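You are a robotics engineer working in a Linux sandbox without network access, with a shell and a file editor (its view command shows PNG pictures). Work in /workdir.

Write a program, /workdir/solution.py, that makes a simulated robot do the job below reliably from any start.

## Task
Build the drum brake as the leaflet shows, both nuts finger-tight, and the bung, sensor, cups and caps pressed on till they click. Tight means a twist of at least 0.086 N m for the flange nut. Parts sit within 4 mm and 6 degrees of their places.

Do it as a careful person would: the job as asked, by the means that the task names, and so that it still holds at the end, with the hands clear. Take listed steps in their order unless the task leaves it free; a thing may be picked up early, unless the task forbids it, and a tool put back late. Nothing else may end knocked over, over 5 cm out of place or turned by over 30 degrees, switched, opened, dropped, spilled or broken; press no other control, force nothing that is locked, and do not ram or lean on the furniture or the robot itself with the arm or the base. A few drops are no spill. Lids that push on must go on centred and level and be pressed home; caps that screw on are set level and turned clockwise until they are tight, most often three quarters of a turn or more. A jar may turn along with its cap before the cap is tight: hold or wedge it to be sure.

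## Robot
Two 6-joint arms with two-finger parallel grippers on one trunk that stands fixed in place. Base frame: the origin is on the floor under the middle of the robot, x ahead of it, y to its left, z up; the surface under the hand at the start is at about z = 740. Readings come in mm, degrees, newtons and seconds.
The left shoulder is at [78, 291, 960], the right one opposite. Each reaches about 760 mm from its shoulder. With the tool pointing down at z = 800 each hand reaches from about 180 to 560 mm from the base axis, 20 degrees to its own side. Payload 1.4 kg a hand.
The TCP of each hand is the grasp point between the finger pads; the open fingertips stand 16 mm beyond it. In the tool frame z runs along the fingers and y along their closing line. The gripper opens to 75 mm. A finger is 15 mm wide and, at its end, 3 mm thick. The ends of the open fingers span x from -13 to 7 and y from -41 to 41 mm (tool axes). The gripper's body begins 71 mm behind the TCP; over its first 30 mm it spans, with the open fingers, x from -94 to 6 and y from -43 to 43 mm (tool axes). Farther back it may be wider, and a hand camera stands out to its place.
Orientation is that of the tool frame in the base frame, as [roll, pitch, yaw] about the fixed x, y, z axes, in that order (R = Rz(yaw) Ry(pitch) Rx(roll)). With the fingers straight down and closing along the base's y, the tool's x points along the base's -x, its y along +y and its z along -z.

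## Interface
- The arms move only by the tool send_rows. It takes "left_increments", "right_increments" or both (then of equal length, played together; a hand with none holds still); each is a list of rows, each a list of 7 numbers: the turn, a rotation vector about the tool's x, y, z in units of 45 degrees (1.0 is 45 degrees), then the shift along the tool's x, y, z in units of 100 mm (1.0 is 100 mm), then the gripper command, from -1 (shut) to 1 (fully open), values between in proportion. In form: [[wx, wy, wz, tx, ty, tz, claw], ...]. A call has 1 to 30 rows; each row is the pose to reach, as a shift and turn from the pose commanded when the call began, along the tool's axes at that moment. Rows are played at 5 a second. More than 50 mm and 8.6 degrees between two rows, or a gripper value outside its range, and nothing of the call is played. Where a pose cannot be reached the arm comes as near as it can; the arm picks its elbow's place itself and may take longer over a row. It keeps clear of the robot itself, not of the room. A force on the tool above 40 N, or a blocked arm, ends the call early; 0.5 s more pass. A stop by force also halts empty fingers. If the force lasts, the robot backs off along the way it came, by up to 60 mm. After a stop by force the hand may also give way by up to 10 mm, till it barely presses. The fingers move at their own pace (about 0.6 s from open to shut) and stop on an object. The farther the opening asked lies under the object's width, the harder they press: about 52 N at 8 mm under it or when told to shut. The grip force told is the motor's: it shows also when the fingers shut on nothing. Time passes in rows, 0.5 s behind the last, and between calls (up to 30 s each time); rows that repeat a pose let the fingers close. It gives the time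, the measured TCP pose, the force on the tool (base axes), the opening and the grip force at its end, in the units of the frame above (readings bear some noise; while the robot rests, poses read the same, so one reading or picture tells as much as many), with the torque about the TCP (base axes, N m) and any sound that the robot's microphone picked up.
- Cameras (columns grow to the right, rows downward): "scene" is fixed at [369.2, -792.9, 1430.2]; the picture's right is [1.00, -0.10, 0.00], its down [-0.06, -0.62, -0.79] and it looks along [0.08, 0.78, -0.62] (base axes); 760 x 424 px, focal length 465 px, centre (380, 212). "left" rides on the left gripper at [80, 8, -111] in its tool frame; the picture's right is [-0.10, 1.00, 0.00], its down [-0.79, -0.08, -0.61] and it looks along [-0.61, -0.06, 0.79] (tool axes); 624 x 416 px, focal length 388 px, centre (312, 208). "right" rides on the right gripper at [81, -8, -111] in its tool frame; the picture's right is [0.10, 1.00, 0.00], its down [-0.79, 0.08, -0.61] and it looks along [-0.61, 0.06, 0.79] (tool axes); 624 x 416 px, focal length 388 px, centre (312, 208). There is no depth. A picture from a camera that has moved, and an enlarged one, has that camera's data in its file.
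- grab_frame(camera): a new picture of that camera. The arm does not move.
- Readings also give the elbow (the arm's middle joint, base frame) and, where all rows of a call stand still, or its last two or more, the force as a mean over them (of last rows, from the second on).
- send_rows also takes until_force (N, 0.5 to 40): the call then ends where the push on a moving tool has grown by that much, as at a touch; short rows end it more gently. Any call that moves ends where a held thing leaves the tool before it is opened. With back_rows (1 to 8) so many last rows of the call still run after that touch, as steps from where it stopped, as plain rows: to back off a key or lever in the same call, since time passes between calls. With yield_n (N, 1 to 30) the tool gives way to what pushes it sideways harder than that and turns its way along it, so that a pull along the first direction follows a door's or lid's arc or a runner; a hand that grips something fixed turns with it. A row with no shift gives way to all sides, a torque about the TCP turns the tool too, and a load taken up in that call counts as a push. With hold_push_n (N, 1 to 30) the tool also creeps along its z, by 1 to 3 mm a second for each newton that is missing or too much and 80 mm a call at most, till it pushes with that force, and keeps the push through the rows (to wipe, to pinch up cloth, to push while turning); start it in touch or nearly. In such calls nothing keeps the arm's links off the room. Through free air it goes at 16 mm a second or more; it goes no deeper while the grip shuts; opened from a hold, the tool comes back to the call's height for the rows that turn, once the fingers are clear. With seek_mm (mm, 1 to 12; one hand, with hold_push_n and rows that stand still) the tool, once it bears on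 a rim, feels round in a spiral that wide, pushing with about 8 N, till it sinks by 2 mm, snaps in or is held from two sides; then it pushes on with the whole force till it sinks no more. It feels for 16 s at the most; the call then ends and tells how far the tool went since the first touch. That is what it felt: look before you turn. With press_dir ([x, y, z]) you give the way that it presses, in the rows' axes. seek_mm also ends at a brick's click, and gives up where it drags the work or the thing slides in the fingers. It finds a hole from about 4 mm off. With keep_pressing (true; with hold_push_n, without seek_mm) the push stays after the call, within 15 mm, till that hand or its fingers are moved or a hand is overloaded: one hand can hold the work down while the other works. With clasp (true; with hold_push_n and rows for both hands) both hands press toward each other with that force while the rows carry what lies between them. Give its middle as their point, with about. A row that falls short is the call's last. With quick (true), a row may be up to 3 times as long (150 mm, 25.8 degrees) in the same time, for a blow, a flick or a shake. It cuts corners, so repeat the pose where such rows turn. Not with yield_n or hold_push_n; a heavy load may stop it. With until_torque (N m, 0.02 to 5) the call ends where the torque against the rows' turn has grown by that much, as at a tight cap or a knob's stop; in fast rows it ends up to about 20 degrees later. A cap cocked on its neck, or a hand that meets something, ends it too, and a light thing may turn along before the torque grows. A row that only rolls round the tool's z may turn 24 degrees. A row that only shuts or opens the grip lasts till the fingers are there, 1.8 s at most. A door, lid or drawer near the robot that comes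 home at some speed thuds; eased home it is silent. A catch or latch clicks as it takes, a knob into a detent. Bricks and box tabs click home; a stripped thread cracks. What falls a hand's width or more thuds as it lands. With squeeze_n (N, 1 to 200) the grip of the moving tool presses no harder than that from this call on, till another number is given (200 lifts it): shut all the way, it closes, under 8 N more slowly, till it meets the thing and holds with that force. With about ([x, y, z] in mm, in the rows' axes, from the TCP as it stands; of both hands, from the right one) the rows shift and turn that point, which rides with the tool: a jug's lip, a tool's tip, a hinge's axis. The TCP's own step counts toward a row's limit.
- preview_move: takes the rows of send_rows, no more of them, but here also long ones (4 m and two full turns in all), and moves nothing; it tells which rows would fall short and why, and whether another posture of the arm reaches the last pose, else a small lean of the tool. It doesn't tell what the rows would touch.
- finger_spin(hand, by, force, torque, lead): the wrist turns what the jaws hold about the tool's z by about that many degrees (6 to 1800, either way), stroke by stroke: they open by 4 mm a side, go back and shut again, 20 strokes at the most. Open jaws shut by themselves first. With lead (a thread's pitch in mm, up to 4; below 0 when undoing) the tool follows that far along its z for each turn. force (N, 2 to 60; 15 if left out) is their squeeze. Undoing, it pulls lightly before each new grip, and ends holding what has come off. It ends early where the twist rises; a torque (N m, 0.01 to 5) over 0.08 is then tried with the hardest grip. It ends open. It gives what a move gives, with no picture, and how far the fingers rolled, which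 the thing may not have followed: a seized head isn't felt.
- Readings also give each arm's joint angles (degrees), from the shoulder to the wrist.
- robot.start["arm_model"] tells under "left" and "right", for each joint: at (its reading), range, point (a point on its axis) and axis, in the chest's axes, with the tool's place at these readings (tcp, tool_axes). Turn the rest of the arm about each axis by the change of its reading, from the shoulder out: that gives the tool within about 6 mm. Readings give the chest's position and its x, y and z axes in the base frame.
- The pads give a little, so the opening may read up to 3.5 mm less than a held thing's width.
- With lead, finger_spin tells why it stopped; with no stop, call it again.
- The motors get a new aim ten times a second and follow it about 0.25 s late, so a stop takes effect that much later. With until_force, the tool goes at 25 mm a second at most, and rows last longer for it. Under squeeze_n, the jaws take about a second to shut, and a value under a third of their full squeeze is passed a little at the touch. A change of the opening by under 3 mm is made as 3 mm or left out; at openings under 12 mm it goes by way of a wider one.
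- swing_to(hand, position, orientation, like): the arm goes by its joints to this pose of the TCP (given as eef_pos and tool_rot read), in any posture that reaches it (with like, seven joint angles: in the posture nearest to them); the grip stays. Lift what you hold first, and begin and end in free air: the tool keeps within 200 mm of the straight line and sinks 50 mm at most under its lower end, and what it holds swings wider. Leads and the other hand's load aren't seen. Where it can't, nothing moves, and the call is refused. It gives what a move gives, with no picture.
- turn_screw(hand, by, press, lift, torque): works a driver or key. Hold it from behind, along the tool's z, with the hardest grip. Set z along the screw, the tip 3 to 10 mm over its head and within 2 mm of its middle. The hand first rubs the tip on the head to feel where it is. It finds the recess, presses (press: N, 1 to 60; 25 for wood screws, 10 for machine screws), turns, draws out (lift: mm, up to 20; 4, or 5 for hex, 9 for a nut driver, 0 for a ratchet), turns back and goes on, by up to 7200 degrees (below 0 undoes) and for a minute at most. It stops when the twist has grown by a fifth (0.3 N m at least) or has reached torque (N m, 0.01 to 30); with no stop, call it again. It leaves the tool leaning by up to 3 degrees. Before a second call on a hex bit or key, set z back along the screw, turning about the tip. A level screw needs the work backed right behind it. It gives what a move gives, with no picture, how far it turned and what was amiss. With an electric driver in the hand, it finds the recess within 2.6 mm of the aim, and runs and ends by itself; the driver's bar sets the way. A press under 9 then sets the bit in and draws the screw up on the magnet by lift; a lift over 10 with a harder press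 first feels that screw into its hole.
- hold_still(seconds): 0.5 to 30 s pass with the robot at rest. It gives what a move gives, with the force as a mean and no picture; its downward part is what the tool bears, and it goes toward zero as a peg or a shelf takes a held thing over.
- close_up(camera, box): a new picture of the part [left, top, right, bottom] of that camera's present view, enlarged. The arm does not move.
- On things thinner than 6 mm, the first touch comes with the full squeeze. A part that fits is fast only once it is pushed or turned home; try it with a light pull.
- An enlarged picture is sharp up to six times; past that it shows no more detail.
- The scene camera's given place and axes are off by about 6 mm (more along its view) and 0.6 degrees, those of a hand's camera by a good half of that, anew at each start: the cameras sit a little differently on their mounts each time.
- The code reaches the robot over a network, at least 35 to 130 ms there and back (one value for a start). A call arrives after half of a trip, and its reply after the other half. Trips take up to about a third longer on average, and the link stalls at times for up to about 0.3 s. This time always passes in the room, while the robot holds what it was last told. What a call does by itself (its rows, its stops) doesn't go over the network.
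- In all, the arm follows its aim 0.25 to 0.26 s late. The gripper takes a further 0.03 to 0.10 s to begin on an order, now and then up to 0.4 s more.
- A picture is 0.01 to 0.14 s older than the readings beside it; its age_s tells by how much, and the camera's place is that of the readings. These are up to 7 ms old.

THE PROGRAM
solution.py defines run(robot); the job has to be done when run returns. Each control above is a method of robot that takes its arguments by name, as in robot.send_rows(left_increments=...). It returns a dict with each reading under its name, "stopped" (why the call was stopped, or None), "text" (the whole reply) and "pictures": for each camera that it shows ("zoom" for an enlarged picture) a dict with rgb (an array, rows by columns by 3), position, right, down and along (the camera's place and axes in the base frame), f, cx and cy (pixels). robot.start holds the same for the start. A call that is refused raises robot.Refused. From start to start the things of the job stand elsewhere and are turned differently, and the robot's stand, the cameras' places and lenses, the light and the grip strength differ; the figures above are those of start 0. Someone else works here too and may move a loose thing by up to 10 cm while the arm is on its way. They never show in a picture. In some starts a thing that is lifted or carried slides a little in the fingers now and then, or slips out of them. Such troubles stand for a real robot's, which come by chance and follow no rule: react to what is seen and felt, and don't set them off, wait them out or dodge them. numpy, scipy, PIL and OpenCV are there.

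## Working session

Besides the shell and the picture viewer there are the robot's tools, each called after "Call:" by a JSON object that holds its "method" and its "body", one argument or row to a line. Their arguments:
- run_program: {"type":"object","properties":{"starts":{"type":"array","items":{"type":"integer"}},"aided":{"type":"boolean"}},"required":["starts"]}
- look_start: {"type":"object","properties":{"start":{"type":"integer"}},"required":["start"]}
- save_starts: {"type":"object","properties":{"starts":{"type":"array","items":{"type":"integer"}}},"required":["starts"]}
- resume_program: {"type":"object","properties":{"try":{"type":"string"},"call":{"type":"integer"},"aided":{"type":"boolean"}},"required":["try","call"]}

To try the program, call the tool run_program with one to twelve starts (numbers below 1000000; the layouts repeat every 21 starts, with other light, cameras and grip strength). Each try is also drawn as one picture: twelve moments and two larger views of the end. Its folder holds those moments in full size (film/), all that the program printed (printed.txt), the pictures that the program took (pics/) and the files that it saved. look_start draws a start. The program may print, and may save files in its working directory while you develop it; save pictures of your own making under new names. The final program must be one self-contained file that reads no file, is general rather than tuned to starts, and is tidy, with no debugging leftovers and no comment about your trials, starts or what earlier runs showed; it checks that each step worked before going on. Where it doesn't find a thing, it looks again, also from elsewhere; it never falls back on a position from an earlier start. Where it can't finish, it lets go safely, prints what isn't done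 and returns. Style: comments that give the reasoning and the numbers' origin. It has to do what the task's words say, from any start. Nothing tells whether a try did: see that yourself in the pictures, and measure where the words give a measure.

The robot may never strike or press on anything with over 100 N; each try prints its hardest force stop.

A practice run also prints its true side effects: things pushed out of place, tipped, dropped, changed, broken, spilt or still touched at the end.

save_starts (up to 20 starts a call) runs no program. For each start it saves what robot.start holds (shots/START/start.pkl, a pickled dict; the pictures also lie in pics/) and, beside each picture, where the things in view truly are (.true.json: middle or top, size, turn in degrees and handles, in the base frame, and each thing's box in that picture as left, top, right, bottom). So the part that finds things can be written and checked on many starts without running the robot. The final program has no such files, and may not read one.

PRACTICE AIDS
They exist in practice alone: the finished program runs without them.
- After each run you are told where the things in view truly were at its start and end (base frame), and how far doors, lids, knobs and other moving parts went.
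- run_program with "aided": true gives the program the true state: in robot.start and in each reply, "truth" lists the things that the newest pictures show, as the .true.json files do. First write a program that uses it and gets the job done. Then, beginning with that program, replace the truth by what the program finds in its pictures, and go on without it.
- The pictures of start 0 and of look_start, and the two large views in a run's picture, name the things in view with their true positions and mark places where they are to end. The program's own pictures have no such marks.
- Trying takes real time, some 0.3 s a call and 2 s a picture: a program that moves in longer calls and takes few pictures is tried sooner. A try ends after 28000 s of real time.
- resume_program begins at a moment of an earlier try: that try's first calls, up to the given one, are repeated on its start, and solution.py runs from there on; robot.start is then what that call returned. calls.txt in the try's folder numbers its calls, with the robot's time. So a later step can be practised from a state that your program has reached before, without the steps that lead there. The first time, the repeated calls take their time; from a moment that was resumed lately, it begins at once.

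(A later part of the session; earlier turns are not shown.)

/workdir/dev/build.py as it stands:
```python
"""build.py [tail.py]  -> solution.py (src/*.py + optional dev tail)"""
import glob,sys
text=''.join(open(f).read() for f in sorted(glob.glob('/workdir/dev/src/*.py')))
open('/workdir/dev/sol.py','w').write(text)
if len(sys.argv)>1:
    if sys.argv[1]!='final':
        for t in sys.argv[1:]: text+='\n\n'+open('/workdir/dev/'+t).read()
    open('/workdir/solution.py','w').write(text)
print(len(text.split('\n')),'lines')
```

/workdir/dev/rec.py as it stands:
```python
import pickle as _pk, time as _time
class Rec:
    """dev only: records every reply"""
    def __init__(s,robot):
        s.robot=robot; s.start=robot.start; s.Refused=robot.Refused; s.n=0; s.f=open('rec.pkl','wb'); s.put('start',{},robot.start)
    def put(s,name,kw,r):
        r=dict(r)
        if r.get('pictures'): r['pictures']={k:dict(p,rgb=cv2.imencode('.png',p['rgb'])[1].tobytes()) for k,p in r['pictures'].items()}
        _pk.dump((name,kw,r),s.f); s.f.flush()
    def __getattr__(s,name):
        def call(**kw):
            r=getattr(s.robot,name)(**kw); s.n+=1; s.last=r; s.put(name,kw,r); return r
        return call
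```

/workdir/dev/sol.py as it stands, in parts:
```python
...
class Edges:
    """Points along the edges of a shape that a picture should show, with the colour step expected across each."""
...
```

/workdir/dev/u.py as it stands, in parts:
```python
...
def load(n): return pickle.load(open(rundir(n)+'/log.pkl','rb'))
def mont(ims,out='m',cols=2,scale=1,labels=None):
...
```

Call:
{"method": "run_program", "body": {
  "starts": [0,1,2,3,4,5,6,7,8,9,10],
  "aided": true
}}

```text
start 0: the program ran to its end; ended at 76 s after 71 calls; force stops 0; side effects: none; picture: runs/011_start0/film.png
truly, at the start (base frame, mm): wheel cylinder middle [451.0, 302.0, 757.0], turned -94.0 degrees; anchor block middle [400.0, 244.0, 749.0], turned -72.0 degrees; anchor cover plate middle [550.0, 367.0, 754.0], turned -84.0 degrees; leading brake shoe middle [563.0, 177.0, 756.0], turned -100.0 degrees; green hold-down spring middle [507.0, -227.0, 747.0], turned -55.0 degrees; trailing brake shoe middle [519.0, -86.0, 756.0], turned -95.0 degrees; green hold-down spring middle [577.0, -246.0, 747.0], turned -95.0 degrees; handbrake lever middle [698.0, 383.0, 760.0], turned 6.0 degrees; adjuster pawl middle [664.0, 382.0, 760.0], turned 6.0 degrees; adjuster strut middle [602.0, 373.0, 757.0], turned -84.0 degrees; red return spring middle [637.0, -271.0, 746.0], turned -89.0 degrees; blue return spring middle [574.0, -323.0, 746.0], turned -124.0 degrees; spring cup middle [412.0, -256.0, 744.0], turned -56.0 degrees; teal pivot cap middle [354.0, -161.0, 745.0], turned -127.0 degrees; flange nut middle [423.0, 93.0, 746.0], turned -60.0 degrees; spring cup middle [425.0, -362.0, 744.0], turned -115.0 degrees
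truly, at the end (base frame, mm): wheel cylinder middle [451.0, 302.0, 757.0], turned -94.0 degrees; anchor block middle [400.0, 244.0, 749.0], turned -72.0 degrees; anchor cover plate middle [550.0, 367.0, 754.0], turned -84.0 degrees; leading brake shoe middle [563.0, 177.0, 756.0], turned -100.0 degrees; green hold-down spring middle [507.0, -227.0, 747.0], turned -55.0 degrees; trailing brake shoe middle [519.0, -86.0, 756.0], turned -95.0 degrees; green hold-down spring middle [577.0, -246.0, 747.0], turned -95.0 degrees; handbrake lever middle [698.0, 383.0, 760.0], turned 6.0 degrees; adjuster pawl middle [664.0, 382.0, 760.0], turned 6.0 degrees; adjuster strut middle [602.0, 373.0, 757.0], turned -84.0 degrees; red return spring middle [637.0, -271.0, 746.0], turned -89.0 degrees; blue return spring middle [574.0, -323.0, 746.0], turned -124.0 degrees; spring cup middle [412.0, -256.0, 744.0], turned -56.0 degrees; teal pivot cap middle [354.0, -161.0, 745.0], turned -127.0 degrees; spring cup middle [425.0, -362.0, 744.0], turned -115.0 degrees; ribbed parts rest middle [632.0, 376.0, 746.0], turned -84.0 degrees

start 1: the program ran to its end; ended at 78 s after 71 calls; force stops 0; side effects: none; picture: runs/011_start1/film.png
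truly, at the start (base frame, mm): wheel cylinder middle [398.0, 240.0, 757.0], turned -89.0 degrees; anchor block middle [471.0, 382.0, 749.0], turned -110.0 degrees; anchor cover plate middle [540.0, 403.0, 754.0], turned -92.0 degrees; leading brake shoe middle [524.0, 176.0, 756.0], turned -84.0 degrees; green hold-down spring middle [559.0, -255.0, 747.0], turned -66.0 degrees; trailing brake shoe middle [510.0, -89.0, 756.0], turned -107.0 degrees; green hold-down spring middle [615.0, -249.0, 747.0], turned -63.0 degrees; handbrake lever middle [689.0, 399.0, 760.0], turned -2.0 degrees; adjuster pawl middle [655.0, 402.0, 760.0], turned -2.0 degrees; adjuster strut middle [592.0, 401.0, 757.0], turned -92.0 degrees; red return spring middle [757.0, -275.0, 746.0], turned -87.0 degrees; blue return spring middle [689.0, -283.0, 746.0], turned -99.0 degrees; spring cup middle [443.0, -276.0, 744.0], turned -62.0 degrees; teal pivot cap middle [465.0, -218.0, 745.0], turned -80.0 degrees; flange nut middle [344.0, 105.0, 746.0], turned -68.0 degrees; spring cup middle [545.0, -330.0, 744.0], turned -73.0 degrees
truly, at the end (base frame, mm): wheel cylinder middle [398.0, 240.0, 757.0], turned -89.0 degrees; anchor block middle [471.0, 382.0, 749.0], turned -110.0 degrees; anchor cover plate middle [540.0, 403.0, 754.0], turned -92.0 degrees; leading brake shoe middle [524.0, 176.0, 756.0], turned -84.0 degrees; green hold-down spring middle [559.0, -255.0, 747.0], turned -66.0 degrees; trailing brake shoe middle [510.0, -89.0, 756.0], turned -107.0 degrees; green hold-down spring middle [615.0, -249.0, 747.0], turned -63.0 degrees; handbrake lever middle [689.0, 399.0, 760.0], turned -2.0 degrees; adjuster pawl middle [655.0, 402.0, 760.0], turned -2.0 degrees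; adjuster strut middle [592.0, 401.0, 757.0], turned -92.0 degrees; red return spring middle [757.0, -275.0, 746.0], turned -87.0 degrees; blue return spring middle [689.0, -283.0, 746.0], turned -99.0 degrees; spring cup middle [443.0, -276.0, 744.0], turned -62.0 degrees; teal pivot cap middle [465.0, -218.0, 745.0], turned -80.0 degrees; flange nut middle [344.0, 105.0, 746.0], turned -68.0 degrees; spring cup middle [545.0, -330.0, 744.0], turned -73.0 degrees

start 2: the program ran to its end; ended at 81 s after 72 calls; force stops 0; side effects: none; picture: runs/011_start2/film.png
truly, at the start (base frame, mm): wheel cylinder middle [340.0, 223.0, 757.0], turned -111.0 degrees; anchor block middle [413.0, 352.0, 749.0], turned -61.0 degrees; anchor cover plate middle [565.0, 380.0, 754.0], turned -71.0 degrees; leading brake shoe middle [534.0, 201.0, 756.0], turned -110.0 degrees; green hold-down spring middle [429.0, -129.0, 747.0], turned -71.0 degrees; trailing brake shoe middle [553.0, -117.0, 756.0], turned -119.0 degrees; green hold-down spring middle [391.0, -278.0, 747.0], turned -100.0 degrees; handbrake lever middle [705.0, 429.0, 760.0], turned 19.0 degrees; adjuster pawl middle [673.0, 420.0, 760.0], turned 19.0 degrees; adjuster strut middle [614.0, 397.0, 757.0], turned -71.0 degrees; red return spring middle [650.0, -323.0, 746.0], turned -62.0 degrees; blue return spring middle [567.0, -264.0, 746.0], turned -83.0 degrees; spring cup middle [418.0, -215.0, 744.0], turned -88.0 degrees; teal pivot cap middle [364.0, -69.0, 745.0], turned -99.0 degrees; flange nut middle [316.0, 4.0, 746.0], turned -82.0 degrees; spring cup middle [464.0, -324.0, 744.0], turned -59.0 degrees
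truly, at the end (base frame, mm): wheel cylinder middle [340.0, 223.0, 757.0], turned -111.0 degrees; anchor cover plate middle [565.0, 380.0, 754.0], turned -71.0 degrees; leading brake shoe middle [534.0, 201.0, 756.0], turned -110.0 degrees; green hold-down spring middle [429.0, -129.0, 747.0], turned -71.0 degrees; trailing brake shoe middle [553.0, -117.0, 756.0], turned -119.0 degrees; green hold-down spring middle [391.0, -278.0, 747.0], turned -100.0 degrees; handbrake lever middle [705.0, 429.0, 760.0], turned 19.0 degrees; adjuster pawl middle [673.0, 420.0, 760.0], turned 19.0 degrees; adjuster strut middle [614.0, 397.0, 757.0], turned -71.0 degrees; red return spring middle [650.0, -323.0, 746.0], turned -62.0 degrees; blue return spring middle [567.0, -264.0, 746.0], turned -83.0 degrees; spring cup middle [418.0, -215.0, 744.0], turned -88.0 degrees; teal pivot cap middle [364.0, -69.0, 745.0], turned -99.0 degrees; flange nut middle [316.0, 4.0, 746.0], turned -82.0 degrees; spring cup middle [464.0, -324.0, 744.0], turned -59.0 degrees; teal pivot cap middle [371.0, -134.0, 745.0], turned -101.0 degrees

start 3: the program ran to its end; ended at 77 s after 71 calls; force stops 0; side effects: none; picture: runs/011_start3/film.png
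truly, at the start (base frame, mm): wheel cylinder middle [344.0, 241.0, 757.0], turned -102.0 degrees; anchor block middle [333.0, 346.0, 749.0], turned -57.0 degrees; anchor cover plate middle [456.0, 365.0, 754.0], turned -88.0 degrees; leading brake shoe middle [555.0, 181.0, 756.0], turned -124.0 degrees; green hold-down spring middle [545.0, -263.0, 747.0], turned -109.0 degrees; trailing brake shoe middle [506.0, -134.0, 756.0], turned -77.0 degrees; green hold-down spring middle [531.0, -357.0, 747.0], turned -101.0 degrees; handbrake lever middle [605.0, 371.0, 760.0], turned 2.0 degrees; adjuster pawl middle [571.0, 372.0, 760.0], turned 2.0 degrees; adjuster strut middle [508.0, 367.0, 757.0], turned -88.0 degrees; red return spring middle [725.0, -254.0, 746.0], turned -84.0 degrees; blue return spring middle [660.0, -261.0, 746.0], turned -123.0 degrees; spring cup middle [391.0, -289.0, 744.0], turned -114.0 degrees; teal pivot cap middle [318.0, -113.0, 745.0], turned -88.0 degrees; flange nut middle [338.0, -10.0, 746.0], turned -100.0 degrees; spring cup middle [435.0, -294.0, 744.0], turned -60.0 degrees
truly, at the end (base frame, mm): anchor cover plate middle [456.0, 365.0, 754.0], turned -88.0 degrees; leading brake shoe middle [555.0, 181.0, 756.0], turned -124.0 degrees; green hold-down spring middle [545.0, -263.0, 747.0], turned -109.0 degrees; trailing brake shoe middle [506.0, -134.0, 756.0], turned -77.0 degrees; green hold-down spring middle [531.0, -357.0, 747.0], turned -101.0 degrees; handbrake lever middle [605.0, 371.0, 760.0], turned 2.0 degrees; adjuster pawl middle [571.0, 372.0, 760.0], turned 2.0 degrees; adjuster strut middle [508.0, 367.0, 757.0], turned -88.0 degrees; red return spring middle [725.0, -254.0, 746.0], turned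 -84.0 degrees; blue return spring middle [660.0, -261.0, 746.0], turned -123.0 degrees; spring cup middle [391.0, -289.0, 744.0], turned -114.0 degrees; teal pivot cap middle [318.0, -113.0, 745.0], turned -88.0 degrees; flange nut middle [338.0, -10.0, 746.0], turned -100.0 degrees; spring cup middle [435.0, -294.0, 744.0], turned -60.0 degrees; teal pivot cap middle [447.0, -255.0, 745.0], turned -70.0 degrees; ribbed parts rest middle [538.0, 368.0, 746.0], turned -88.0 degrees

start 4: the program ran to its end; ended at 76 s after 71 calls; force stops 0; side effects: none; picture: runs/011_start4/film.png
truly, at the start (base frame, mm): wheel cylinder middle [387.0, 199.0, 757.0], turned -107.0 degrees; anchor block middle [419.0, 331.0, 749.0], turned -88.0 degrees; anchor cover plate middle [515.0, 376.0, 754.0], turned -62.0 degrees; leading brake shoe middle [628.0, 167.0, 756.0], turned -114.0 degrees; green hold-down spring middle [491.0, -264.0, 747.0], turned -97.0 degrees; trailing brake shoe middle [593.0, -117.0, 756.0], turned -76.0 degrees; green hold-down spring middle [391.0, -294.0, 747.0], turned -107.0 degrees; handbrake lever middle [645.0, 448.0, 760.0], turned 28.0 degrees; adjuster pawl middle [615.0, 433.0, 760.0], turned 28.0 degrees; adjuster strut middle [560.0, 401.0, 757.0], turned -62.0 degrees; red return spring middle [602.0, -263.0, 746.0], turned -92.0 degrees; blue return spring middle [662.0, -248.0, 746.0], turned -117.0 degrees; spring cup middle [562.0, -314.0, 744.0], turned -80.0 degrees; teal pivot cap middle [428.0, -132.0, 745.0], turned -96.0 degrees; flange nut middle [396.0, 39.0, 746.0], turned -98.0 degrees; spring cup middle [428.0, -201.0, 744.0], turned -82.0 degrees
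truly, at the end (base frame, mm): wheel cylinder middle [387.0, 199.0, 757.0], turned -107.0 degrees; anchor block middle [419.0, 331.0, 749.0], turned -88.0 degrees; anchor cover plate middle [515.0, 376.0, 754.0], turned -62.0 degrees; leading brake shoe middle [628.0, 167.0, 756.0], turned -114.0 degrees; green hold-down spring middle [491.0, -264.0, 747.0], turned -97.0 degrees; trailing brake shoe middle [593.0, -117.0, 756.0], turned -76.0 degrees; green hold-down spring middle [391.0, -294.0, 747.0], turned -107.0 degrees; handbrake lever middle [645.0, 448.0, 760.0], turned 28.0 degrees; adjuster pawl middle [615.0, 433.0, 760.0], turned 28.0 degrees; adjuster strut middle [560.0, 401.0, 757.0], turned -62.0 degrees; red return spring middle [602.0, -263.0, 746.0], turned -92.0 degrees; blue return spring middle [662.0, -248.0, 746.0], turned -117.0 degrees; spring cup middle [562.0, -314.0, 744.0], turned -80.0 degrees; flange nut middle [396.0, 39.0, 746.0], turned -98.0 degrees; spring cup middle [428.0, -201.0, 744.0], turned -82.0 degrees; teal pivot cap middle [337.0, -183.0, 745.0], turned -83.0 degrees

start 5: the program ran to its end; ended at 76 s after 71 calls; force stops 0; side effects: none; picture: runs/011_start5/film.png
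truly, at the start (base frame, mm): wheel cylinder middle [391.0, 205.0, 757.0], turned -111.0 degrees; anchor block middle [374.0, 301.0, 749.0], turned -60.0 degrees; anchor cover plate middle [476.0, 391.0, 754.0], turned -82.0 degrees; leading brake shoe middle [554.0, 253.0, 756.0], turned -93.0 degrees; green hold-down spring middle [638.0, -200.0, 747.0], turned -119.0 degrees; trailing brake shoe middle [499.0, -114.0, 756.0], turned -85.0 degrees; green hold-down spring middle [408.0, -307.0, 747.0], turned -101.0 degrees; handbrake lever middle [624.0, 412.0, 760.0], turned 8.0 degrees; adjuster pawl middle [590.0, 409.0, 760.0], turned 8.0 degrees; adjuster strut middle [528.0, 398.0, 757.0], turned -82.0 degrees; red return spring middle [723.0, -223.0, 746.0], turned -67.0 degrees; blue return spring middle [611.0, -303.0, 746.0], turned -63.0 degrees; spring cup middle [544.0, -241.0, 744.0], turned -66.0 degrees; teal pivot cap middle [361.0, -82.0, 745.0], turned -121.0 degrees; flange nut middle [459.0, 174.0, 746.0], turned -109.0 degrees; spring cup middle [365.0, -276.0, 744.0], turned -56.0 degrees
truly, at the end (base frame, mm): wheel cylinder middle [391.0, 205.0, 757.0], turned -111.0 degrees; anchor block middle [374.0, 301.0, 749.0], turned -60.0 degrees; anchor cover plate middle [476.0, 391.0, 754.0], turned -82.0 degrees; leading brake shoe middle [554.0, 253.0, 756.0], turned -93.0 degrees; trailing brake shoe middle [499.0, -114.0, 756.0], turned -85.0 degrees; green hold-down spring middle [408.0, -307.0, 747.0], turned -101.0 degrees; handbrake lever middle [624.0, 412.0, 760.0], turned 8.0 degrees; adjuster pawl middle [590.0, 409.0, 760.0], turned 8.0 degrees; adjuster strut middle [528.0, 398.0, 757.0], turned -82.0 degrees; red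 return spring middle [723.0, -223.0, 746.0], turned -67.0 degrees; blue return spring middle [611.0, -303.0, 746.0], turned -63.0 degrees; spring cup middle [365.0, -276.0, 744.0], turned -56.0 degrees; teal pivot cap middle [378.0, -173.0, 745.0], turned -106.0 degrees; wheel speed sensor middle [408.0, -17.0, 757.0], turned -66.0 degrees; yellow inspection bung middle [383.0, 375.0, 748.0], turned -99.0 degrees; ribbed parts rest middle [557.0, 403.0, 746.0], turned -82.0 degrees

start 6: the program ran to its end; ended at 79 s after 71 calls; force stops 0; side effects: none; picture: runs/011_start6/film.png
truly, at the start (base frame, mm): wheel cylinder middle [344.0, 263.0, 757.0], turned -89.0 degrees; anchor block middle [433.0, 227.0, 749.0], turned -75.0 degrees; anchor cover plate middle [428.0, 400.0, 754.0], turned -90.0 degrees; leading brake shoe middle [574.0, 260.0, 756.0], turned -95.0 degrees; green hold-down spring middle [520.0, -290.0, 747.0], turned -80.0 degrees; trailing brake shoe middle [499.0, -157.0, 756.0], turned -93.0 degrees; green hold-down spring middle [393.0, -350.0, 747.0], turned -116.0 degrees; handbrake lever middle [577.0, 402.0, 760.0], turned 0.0 degrees; adjuster pawl middle [543.0, 404.0, 760.0], turned 0.0 degrees; adjuster strut middle [480.0, 401.0, 757.0], turned -90.0 degrees; red return spring middle [697.0, -306.0, 746.0], turned -123.0 degrees; blue return spring middle [655.0, -175.0, 746.0], turned -82.0 degrees; spring cup middle [384.0, -259.0, 744.0], turned -111.0 degrees; teal pivot cap middle [337.0, -154.0, 745.0], turned -104.0 degrees; flange nut middle [323.0, 121.0, 746.0], turned -108.0 degrees; spring cup middle [443.0, -330.0, 744.0], turned -119.0 degrees
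truly, at the end (base frame, mm): leading brake shoe middle [574.0, 260.0, 756.0], turned -95.0 degrees; trailing brake shoe middle [499.0, -157.0, 756.0], turned -93.0 degrees; green hold-down spring middle [393.0, -350.0, 747.0], turned -116.0 degrees; red return spring middle [697.0, -306.0, 746.0], turned -123.0 degrees; blue return spring middle [655.0, -175.0, 746.0], turned -82.0 degrees; spring cup middle [384.0, -259.0, 744.0], turned -111.0 degrees; teal pivot cap middle [337.0, -154.0, 745.0], turned -104.0 degrees; flange nut middle [323.0, 121.0, 746.0], turned -108.0 degrees; spring cup middle [443.0, -330.0, 744.0], turned -119.0 degrees; teal pivot cap middle [485.0, -88.0, 745.0], turned -112.0 degrees; flange nut middle [387.0, 94.0, 746.0], turned -90.0 degrees; wheel speed sensor middle [369.0, -91.0, 757.0], turned -120.0 degrees; ribbed parts rest middle [510.0, 401.0, 746.0], turned -90.0 degrees

start 7: the program ran to its end; ended at 85 s after 71 calls; force stops 0; side effects: none; picture: runs/011_start7/film.png
truly, at the start (base frame, mm): wheel cylinder middle [358.0, 190.0, 757.0], turned -108.0 degrees; anchor block middle [337.0, 319.0, 749.0], turned -79.0 degrees; anchor cover plate middle [476.0, 376.0, 754.0], turned -55.0 degrees; leading brake shoe middle [502.0, 221.0, 756.0], turned -99.0 degrees; green hold-down spring middle [546.0, -258.0, 747.0], turned -119.0 degrees; trailing brake shoe middle [497.0, -117.0, 756.0], turned -102.0 degrees; green hold-down spring middle [531.0, -357.0, 747.0], turned -77.0 degrees; handbrake lever middle [598.0, 461.0, 760.0], turned 35.0 degrees; adjuster pawl middle [569.0, 443.0, 760.0], turned 35.0 degrees; adjuster strut middle [518.0, 405.0, 757.0], turned -55.0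 degrees; red return spring middle [631.0, -159.0, 746.0], turned -88.0 degrees; blue return spring middle [654.0, -321.0, 746.0], turned -116.0 degrees; spring cup middle [541.0, -213.0, 744.0], turned -75.0 degrees; teal pivot cap middle [417.0, -23.0, 745.0], turned -124.0 degrees; flange nut middle [408.0, 75.0, 746.0], turned -87.0 degrees; spring cup middle [333.0, -303.0, 744.0], turned -58.0 degrees
truly, at the end (base frame, mm): wheel cylinder middle [358.0, 190.0, 757.0], turned -108.0 degrees; anchor block middle [337.0, 319.0, 749.0], turned -79.0 degrees; anchor cover plate middle [476.0, 376.0, 754.0], turned -55.0 degrees; leading brake shoe middle [502.0, 221.0, 756.0], turned -99.0 degrees; green hold-down spring middle [546.0, -258.0, 747.0], turned -119.0 degrees; trailing brake shoe middle [497.0, -117.0, 756.0], turned -102.0 degrees; green hold-down spring middle [531.0, -357.0, 747.0], turned -77.0 degrees; handbrake lever middle [598.0, 461.0, 760.0], turned 35.0 degrees; adjuster pawl middle [569.0, 443.0, 760.0], turned 35.0 degrees; adjuster strut middle [518.0, 405.0, 757.0], turned -55.0 degrees; red return spring middle [631.0, -159.0, 746.0], turned -88.0 degrees; blue return spring middle [654.0, -321.0, 746.0], turned -116.0 degrees; spring cup middle [541.0, -213.0, 744.0], turned -75.0 degrees; teal pivot cap middle [417.0, -23.0, 745.0], turned -124.0 degrees; flange nut middle [408.0, 75.0, 746.0], turned -87.0 degrees; spring cup middle [333.0, -303.0, 744.0], turned -58.0 degrees

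start 8: the program ran to its end; ended at 83 s after 71 calls; force stops 0; side effects: none; picture: runs/011_start8/film.png
truly, at the start (base frame, mm): wheel cylinder middle [399.0, 202.0, 757.0], turned -119.0 degrees; anchor block middle [323.0, 289.0, 749.0], turned -83.0 degrees; anchor cover plate middle [449.0, 381.0, 754.0], turned -70.0 degrees; leading brake shoe middle [539.0, 240.0, 756.0], turned -99.0 degrees; green hold-down spring middle [621.0, -256.0, 747.0], turned -124.0 degrees; trailing brake shoe middle [580.0, -145.0, 756.0], turned -75.0 degrees; green hold-down spring middle [443.0, -195.0, 747.0], turned -73.0 degrees; handbrake lever middle [589.0, 431.0, 760.0], turned 20.0 degrees; adjuster pawl middle [557.0, 422.0, 760.0], turned 20.0 degrees; adjuster strut middle [498.0, 398.0, 757.0], turned -70.0 degrees; red return spring middle [728.0, -234.0, 746.0], turned -92.0 degrees; blue return spring middle [560.0, -343.0, 746.0], turned -111.0 degrees; spring cup middle [445.0, -264.0, 744.0], turned -77.0 degrees; teal pivot cap middle [446.0, -158.0, 745.0], turned -93.0 degrees; flange nut middle [340.0, 117.0, 746.0], turned -84.0 degrees; spring cup middle [430.0, -314.0, 744.0], turned -109.0 degrees
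truly, at the end (base frame, mm): wheel cylinder middle [399.0, 202.0, 757.0], turned -119.0 degrees; anchor block middle [323.0, 289.0, 749.0], turned -83.0 degrees; anchor cover plate middle [449.0, 381.0, 754.0], turned -70.0 degrees; leading brake shoe middle [539.0, 240.0, 756.0], turned -99.0 degrees; green hold-down spring middle [621.0, -256.0, 747.0], turned -124.0 degrees; trailing brake shoe middle [580.0, -145.0, 756.0], turned -75.0 degrees; green hold-down spring middle [443.0, -195.0, 747.0], turned -73.0 degrees; handbrake lever middle [589.0, 431.0, 760.0], turned 20.0 degrees; adjuster pawl middle [557.0, 422.0, 760.0], turned 20.0 degrees; adjuster strut middle [498.0, 398.0, 757.0], turned -70.0 degrees; red return spring middle [728.0, -234.0, 746.0], turned -92.0 degrees; blue return spring middle [560.0, -343.0, 746.0], turned -111.0 degrees; spring cup middle [445.0, -264.0, 744.0], turned -77.0 degrees; teal pivot cap middle [446.0, -158.0, 745.0], turned -93.0 degrees; flange nut middle [340.0, 117.0, 746.0], turned -84.0 degrees; spring cup middle [430.0, -314.0, 744.0], turned -109.0 degrees

start 9: the program ran to its end; ended at 75 s after 71 calls; force stops 0; side effects: none; picture: runs/011_start9/film.png
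truly, at the start (base frame, mm): wheel cylinder middle [370.0, 208.0, 757.0], turned -100.0 degrees; anchor block middle [386.0, 353.0, 749.0], turned -104.0 degrees; anchor cover plate middle [539.0, 354.0, 754.0], turned -55.0 degrees; leading brake shoe middle [567.0, 195.0, 756.0], turned -80.0 degrees; green hold-down spring middle [440.0, -261.0, 747.0], turned -53.0 degrees; trailing brake shoe middle [557.0, -162.0, 756.0], turned -85.0 degrees; green hold-down spring middle [431.0, -198.0, 747.0], turned -86.0 degrees; handbrake lever middle [662.0, 439.0, 760.0], turned 35.0 degrees; adjuster pawl middle [633.0, 421.0, 760.0], turned 35.0 degrees; adjuster strut middle [582.0, 383.0, 757.0], turned -55.0 degrees; red return spring middle [615.0, -340.0, 746.0], turned -94.0 degrees; blue return spring middle [566.0, -282.0, 746.0], turned -96.0 degrees; spring cup middle [396.0, -247.0, 744.0], turned -115.0 degrees; teal pivot cap middle [430.0, -89.0, 745.0], turned -128.0 degrees; flange nut middle [422.0, 184.0, 746.0], turned -64.0 degrees; spring cup middle [444.0, -331.0, 744.0], turned -93.0 degrees
truly, at the end (base frame, mm): wheel cylinder middle [370.0, 208.0, 757.0], turned -100.0 degrees; anchor block middle [386.0, 353.0, 749.0], turned -104.0 degrees; anchor cover plate middle [539.0, 354.0, 754.0], turned -55.0 degrees; leading brake shoe middle [567.0, 195.0, 756.0], turned -80.0 degrees; green hold-down spring middle [440.0, -261.0, 747.0], turned -53.0 degrees; trailing brake shoe middle [557.0, -162.0, 756.0], turned -85.0 degrees; green hold-down spring middle [431.0, -198.0, 747.0], turned -86.0 degrees; handbrake lever middle [662.0, 439.0, 760.0], turned 35.0 degrees; adjuster pawl middle [633.0, 421.0, 760.0], turned 35.0 degrees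; adjuster strut middle [582.0, 383.0, 757.0], turned -55.0 degrees; red return spring middle [615.0, -340.0, 746.0], turned -94.0 degrees; blue return spring middle [566.0, -282.0, 746.0], turned -96.0 degrees; spring cup middle [396.0, -247.0, 744.0], turned -115.0 degrees; teal pivot cap middle [430.0, -89.0, 745.0], turned -128.0 degrees; flange nut middle [422.0, 184.0, 746.0], turned -64.0 degrees; spring cup middle [444.0, -331.0, 744.0], turned -93.0 degrees

start 10: the program ran to its end; ended at 80 s after 71 calls; force stops 0; side effects: none; picture: runs/011_start10/film.png
truly, at the start (base frame, mm): wheel cylinder middle [360.0, 226.0, 757.0], turned -63.0 degrees; anchor block middle [398.0, 355.0, 749.0], turned -57.0 degrees; anchor cover plate middle [541.0, 362.0, 754.0], turned -71.0 degrees; leading brake shoe middle [522.0, 211.0, 756.0], turned -100.0 degrees; green hold-down spring middle [420.0, -172.0, 747.0], turned -102.0 degrees; trailing brake shoe middle [537.0, -121.0, 756.0], turned -95.0 degrees; green hold-down spring middle [387.0, -255.0, 747.0], turned -96.0 degrees; handbrake lever middle [682.0, 411.0, 760.0], turned 19.0 degrees; adjuster pawl middle [649.0, 402.0, 760.0], turned 19.0 degrees; adjuster strut middle [590.0, 379.0, 757.0], turned -71.0 degrees; red return spring middle [644.0, -292.0, 746.0], turned -100.0 degrees; blue return spring middle [571.0, -281.0, 746.0], turned -77.0 degrees; spring cup middle [468.0, -202.0, 744.0], turned -127.0 degrees; teal pivot cap middle [326.0, -85.0, 745.0], turned -86.0 degrees; flange nut middle [381.0, 111.0, 746.0], turned -56.0 degrees; spring cup middle [491.0, -369.0, 744.0], turned -118.0 degrees
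truly, at the end (base frame, mm): anchor block middle [398.0, 355.0, 749.0], turned -57.0 degrees; anchor cover plate middle [541.0, 362.0, 754.0], turned -71.0 degrees; leading brake shoe middle [522.0, 211.0, 756.0], turned -100.0 degrees; green hold-down spring middle [420.0, -172.0, 747.0], turned -102.0 degrees; trailing brake shoe middle [537.0, -121.0, 756.0], turned -95.0 degrees; green hold-down spring middle [387.0, -255.0, 747.0], turned -96.0 degrees; handbrake lever middle [682.0, 411.0, 760.0], turned 19.0 degrees; adjuster pawl middle [649.0, 402.0, 760.0], turned 19.0 degrees; adjuster strut middle [590.0, 379.0, 757.0], turned -71.0 degrees; red return spring middle [644.0, -292.0, 746.0], turned -100.0 degrees; blue return spring middle [571.0, -281.0, 746.0], turned -77.0 degrees; spring cup middle [468.0, -202.0, 744.0], turned -127.0 degrees; spring cup middle [491.0, -369.0, 744.0], turned -118.0 degrees; teal pivot cap middle [451.0, -274.0, 745.0], turned -90.0 degrees; yellow inspection bung middle [386.0, 445.0, 748.0], turned -106.0 degrees; ribbed parts rest middle [619.0, 389.0, 746.0], turned -71.0 degrees
```

```bash
cd /workdir/dev
cat > rp.py <<'E'
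"""replay helpers"""
from sol import *
import pickle,glob,u,time
np.set_printoptions(suppress=True,precision=2,linewidth=200)
def records(run,start):
    out=[]
    with open(glob.glob('/workdir/runs/%03d_start%d/rec.pkl'%(run,start))[0],'rb') as f:
        while True:
            try: out.append(pickle.load(f))
            except Exception: break
    return out
def dec(r):
    r=dict(r)
    if r.get('pictures'): r['pictures']={k:dict(p,rgb=cv2.imdecode(np.frombuffer(p['rgb'],np.uint8),1)) for k,p in r['pictures'].items()}
    return r
def draw(pic,shape,pose,others=None,img=None,col=(255,0,255),scale=1,gamma=.7,most=400):
    if img is None:
        img=(255*(pic.rgb/255.)**gamma).astype(np.uint8)
        if scale!=1: img=cv2.resize(img,None,fx=scale,fy=scale,interpolation=cv2.INTER_CUBIC)
    e=Edges(pic,shape,pose,others,most)
    for x,y in np.round((e.pixels+.5)*scale-.5).astype(int): img[y,x]=col
    return img
E
python3 - <<'E'
from rp import *
R=records(11,9)
print([n[0] for n in R][:12])
P=[dec(r) for n,k,r in R if n=='grab_frame']
print(P[0].keys()); 
seen={}
for s in range(11):
  for n,k,r in records(11,s):
    for t in r.get('truth') or []:
        seen.setdefault(t['name'],t)
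for t in seen.values(): print({k:v for k,v in t.items() if k not in('box','centre','yaw','tilt')})
u.mont([list(p['pictures'].values())[0]['rgb'] for p in P],'a',cols=4,scale=.62,labels=list(range(20)))
E
```

```text
['start', 'send_rows', 'send_rows', 'grab_frame', 'send_rows', 'grab_frame', 'send_rows', 'grab_frame', 'send_rows', 'grab_frame', 'close_up', 'close_up']
dict_keys(['stopped', 'text', 'taken', 'truth', 'pictures'])
{'name': 'wheel cylinder', 'size': [76.0, 27.0, 34.0], 'foot_top_z': [740.0, 774.0]}
{'name': 'anchor block', 'size': [48.0, 20.0, 18.0], 'foot_top_z': [740.0, 758.0]}
{'name': 'anchor cover plate', 'size': [68.0, 22.0, 3.0], 'foot_top_z': [753.0, 756.0]}
{'name': 'leading brake shoe', 'size': [75.0, 176.0, 33.0], 'foot_top_z': [740.0, 773.0]}
{'name': 'green hold-down spring', 'size': [17.0, 17.0, 14.0], 'foot_top_z': [740.0, 754.0]}
{'name': 'trailing brake shoe', 'size': [75.0, 176.0, 33.0], 'foot_top_z': [740.0, 773.0]}
{'name': 'handbrake lever', 'size': [31.0, 104.0, 15.0], 'foot_top_z': [753.0, 768.0]}
{'name': 'adjuster pawl', 'size': [49.0, 48.0, 15.0], 'foot_top_z': [753.0, 768.0]}
{'name': 'adjuster strut', 'size': [128.0, 19.0, 19.0], 'foot_top_z': [747.0, 767.0]}
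{'name': 'red return spring', 'size': [133.0, 13.0, 12.0], 'foot_top_z': [740.0, 752.0]}
{'name': 'blue return spring', 'size': [101.0, 13.0, 12.0], 'foot_top_z': [740.0, 752.0]}
{'name': 'spring cup', 'size': [22.0, 22.0, 9.0], 'foot_top_z': [740.0, 749.0]}
{'name': 'teal pivot cap', 'size': [14.0, 14.0, 10.0], 'foot_top_z': [740.0, 750.0]}
{'name': 'flange nut', 'size': [17.0, 17.0, 12.0], 'foot_top_z': [740.0, 752.0]}
{'name': 'wheel speed sensor', 'size': [19.0, 19.0, 35.0], 'foot_top_z': [740.0, 775.0]}
{'name': 'yellow inspection bung', 'size': [18.0, 18.0, 16.0], 'foot_top_z': [740.0, 756.0]}
```

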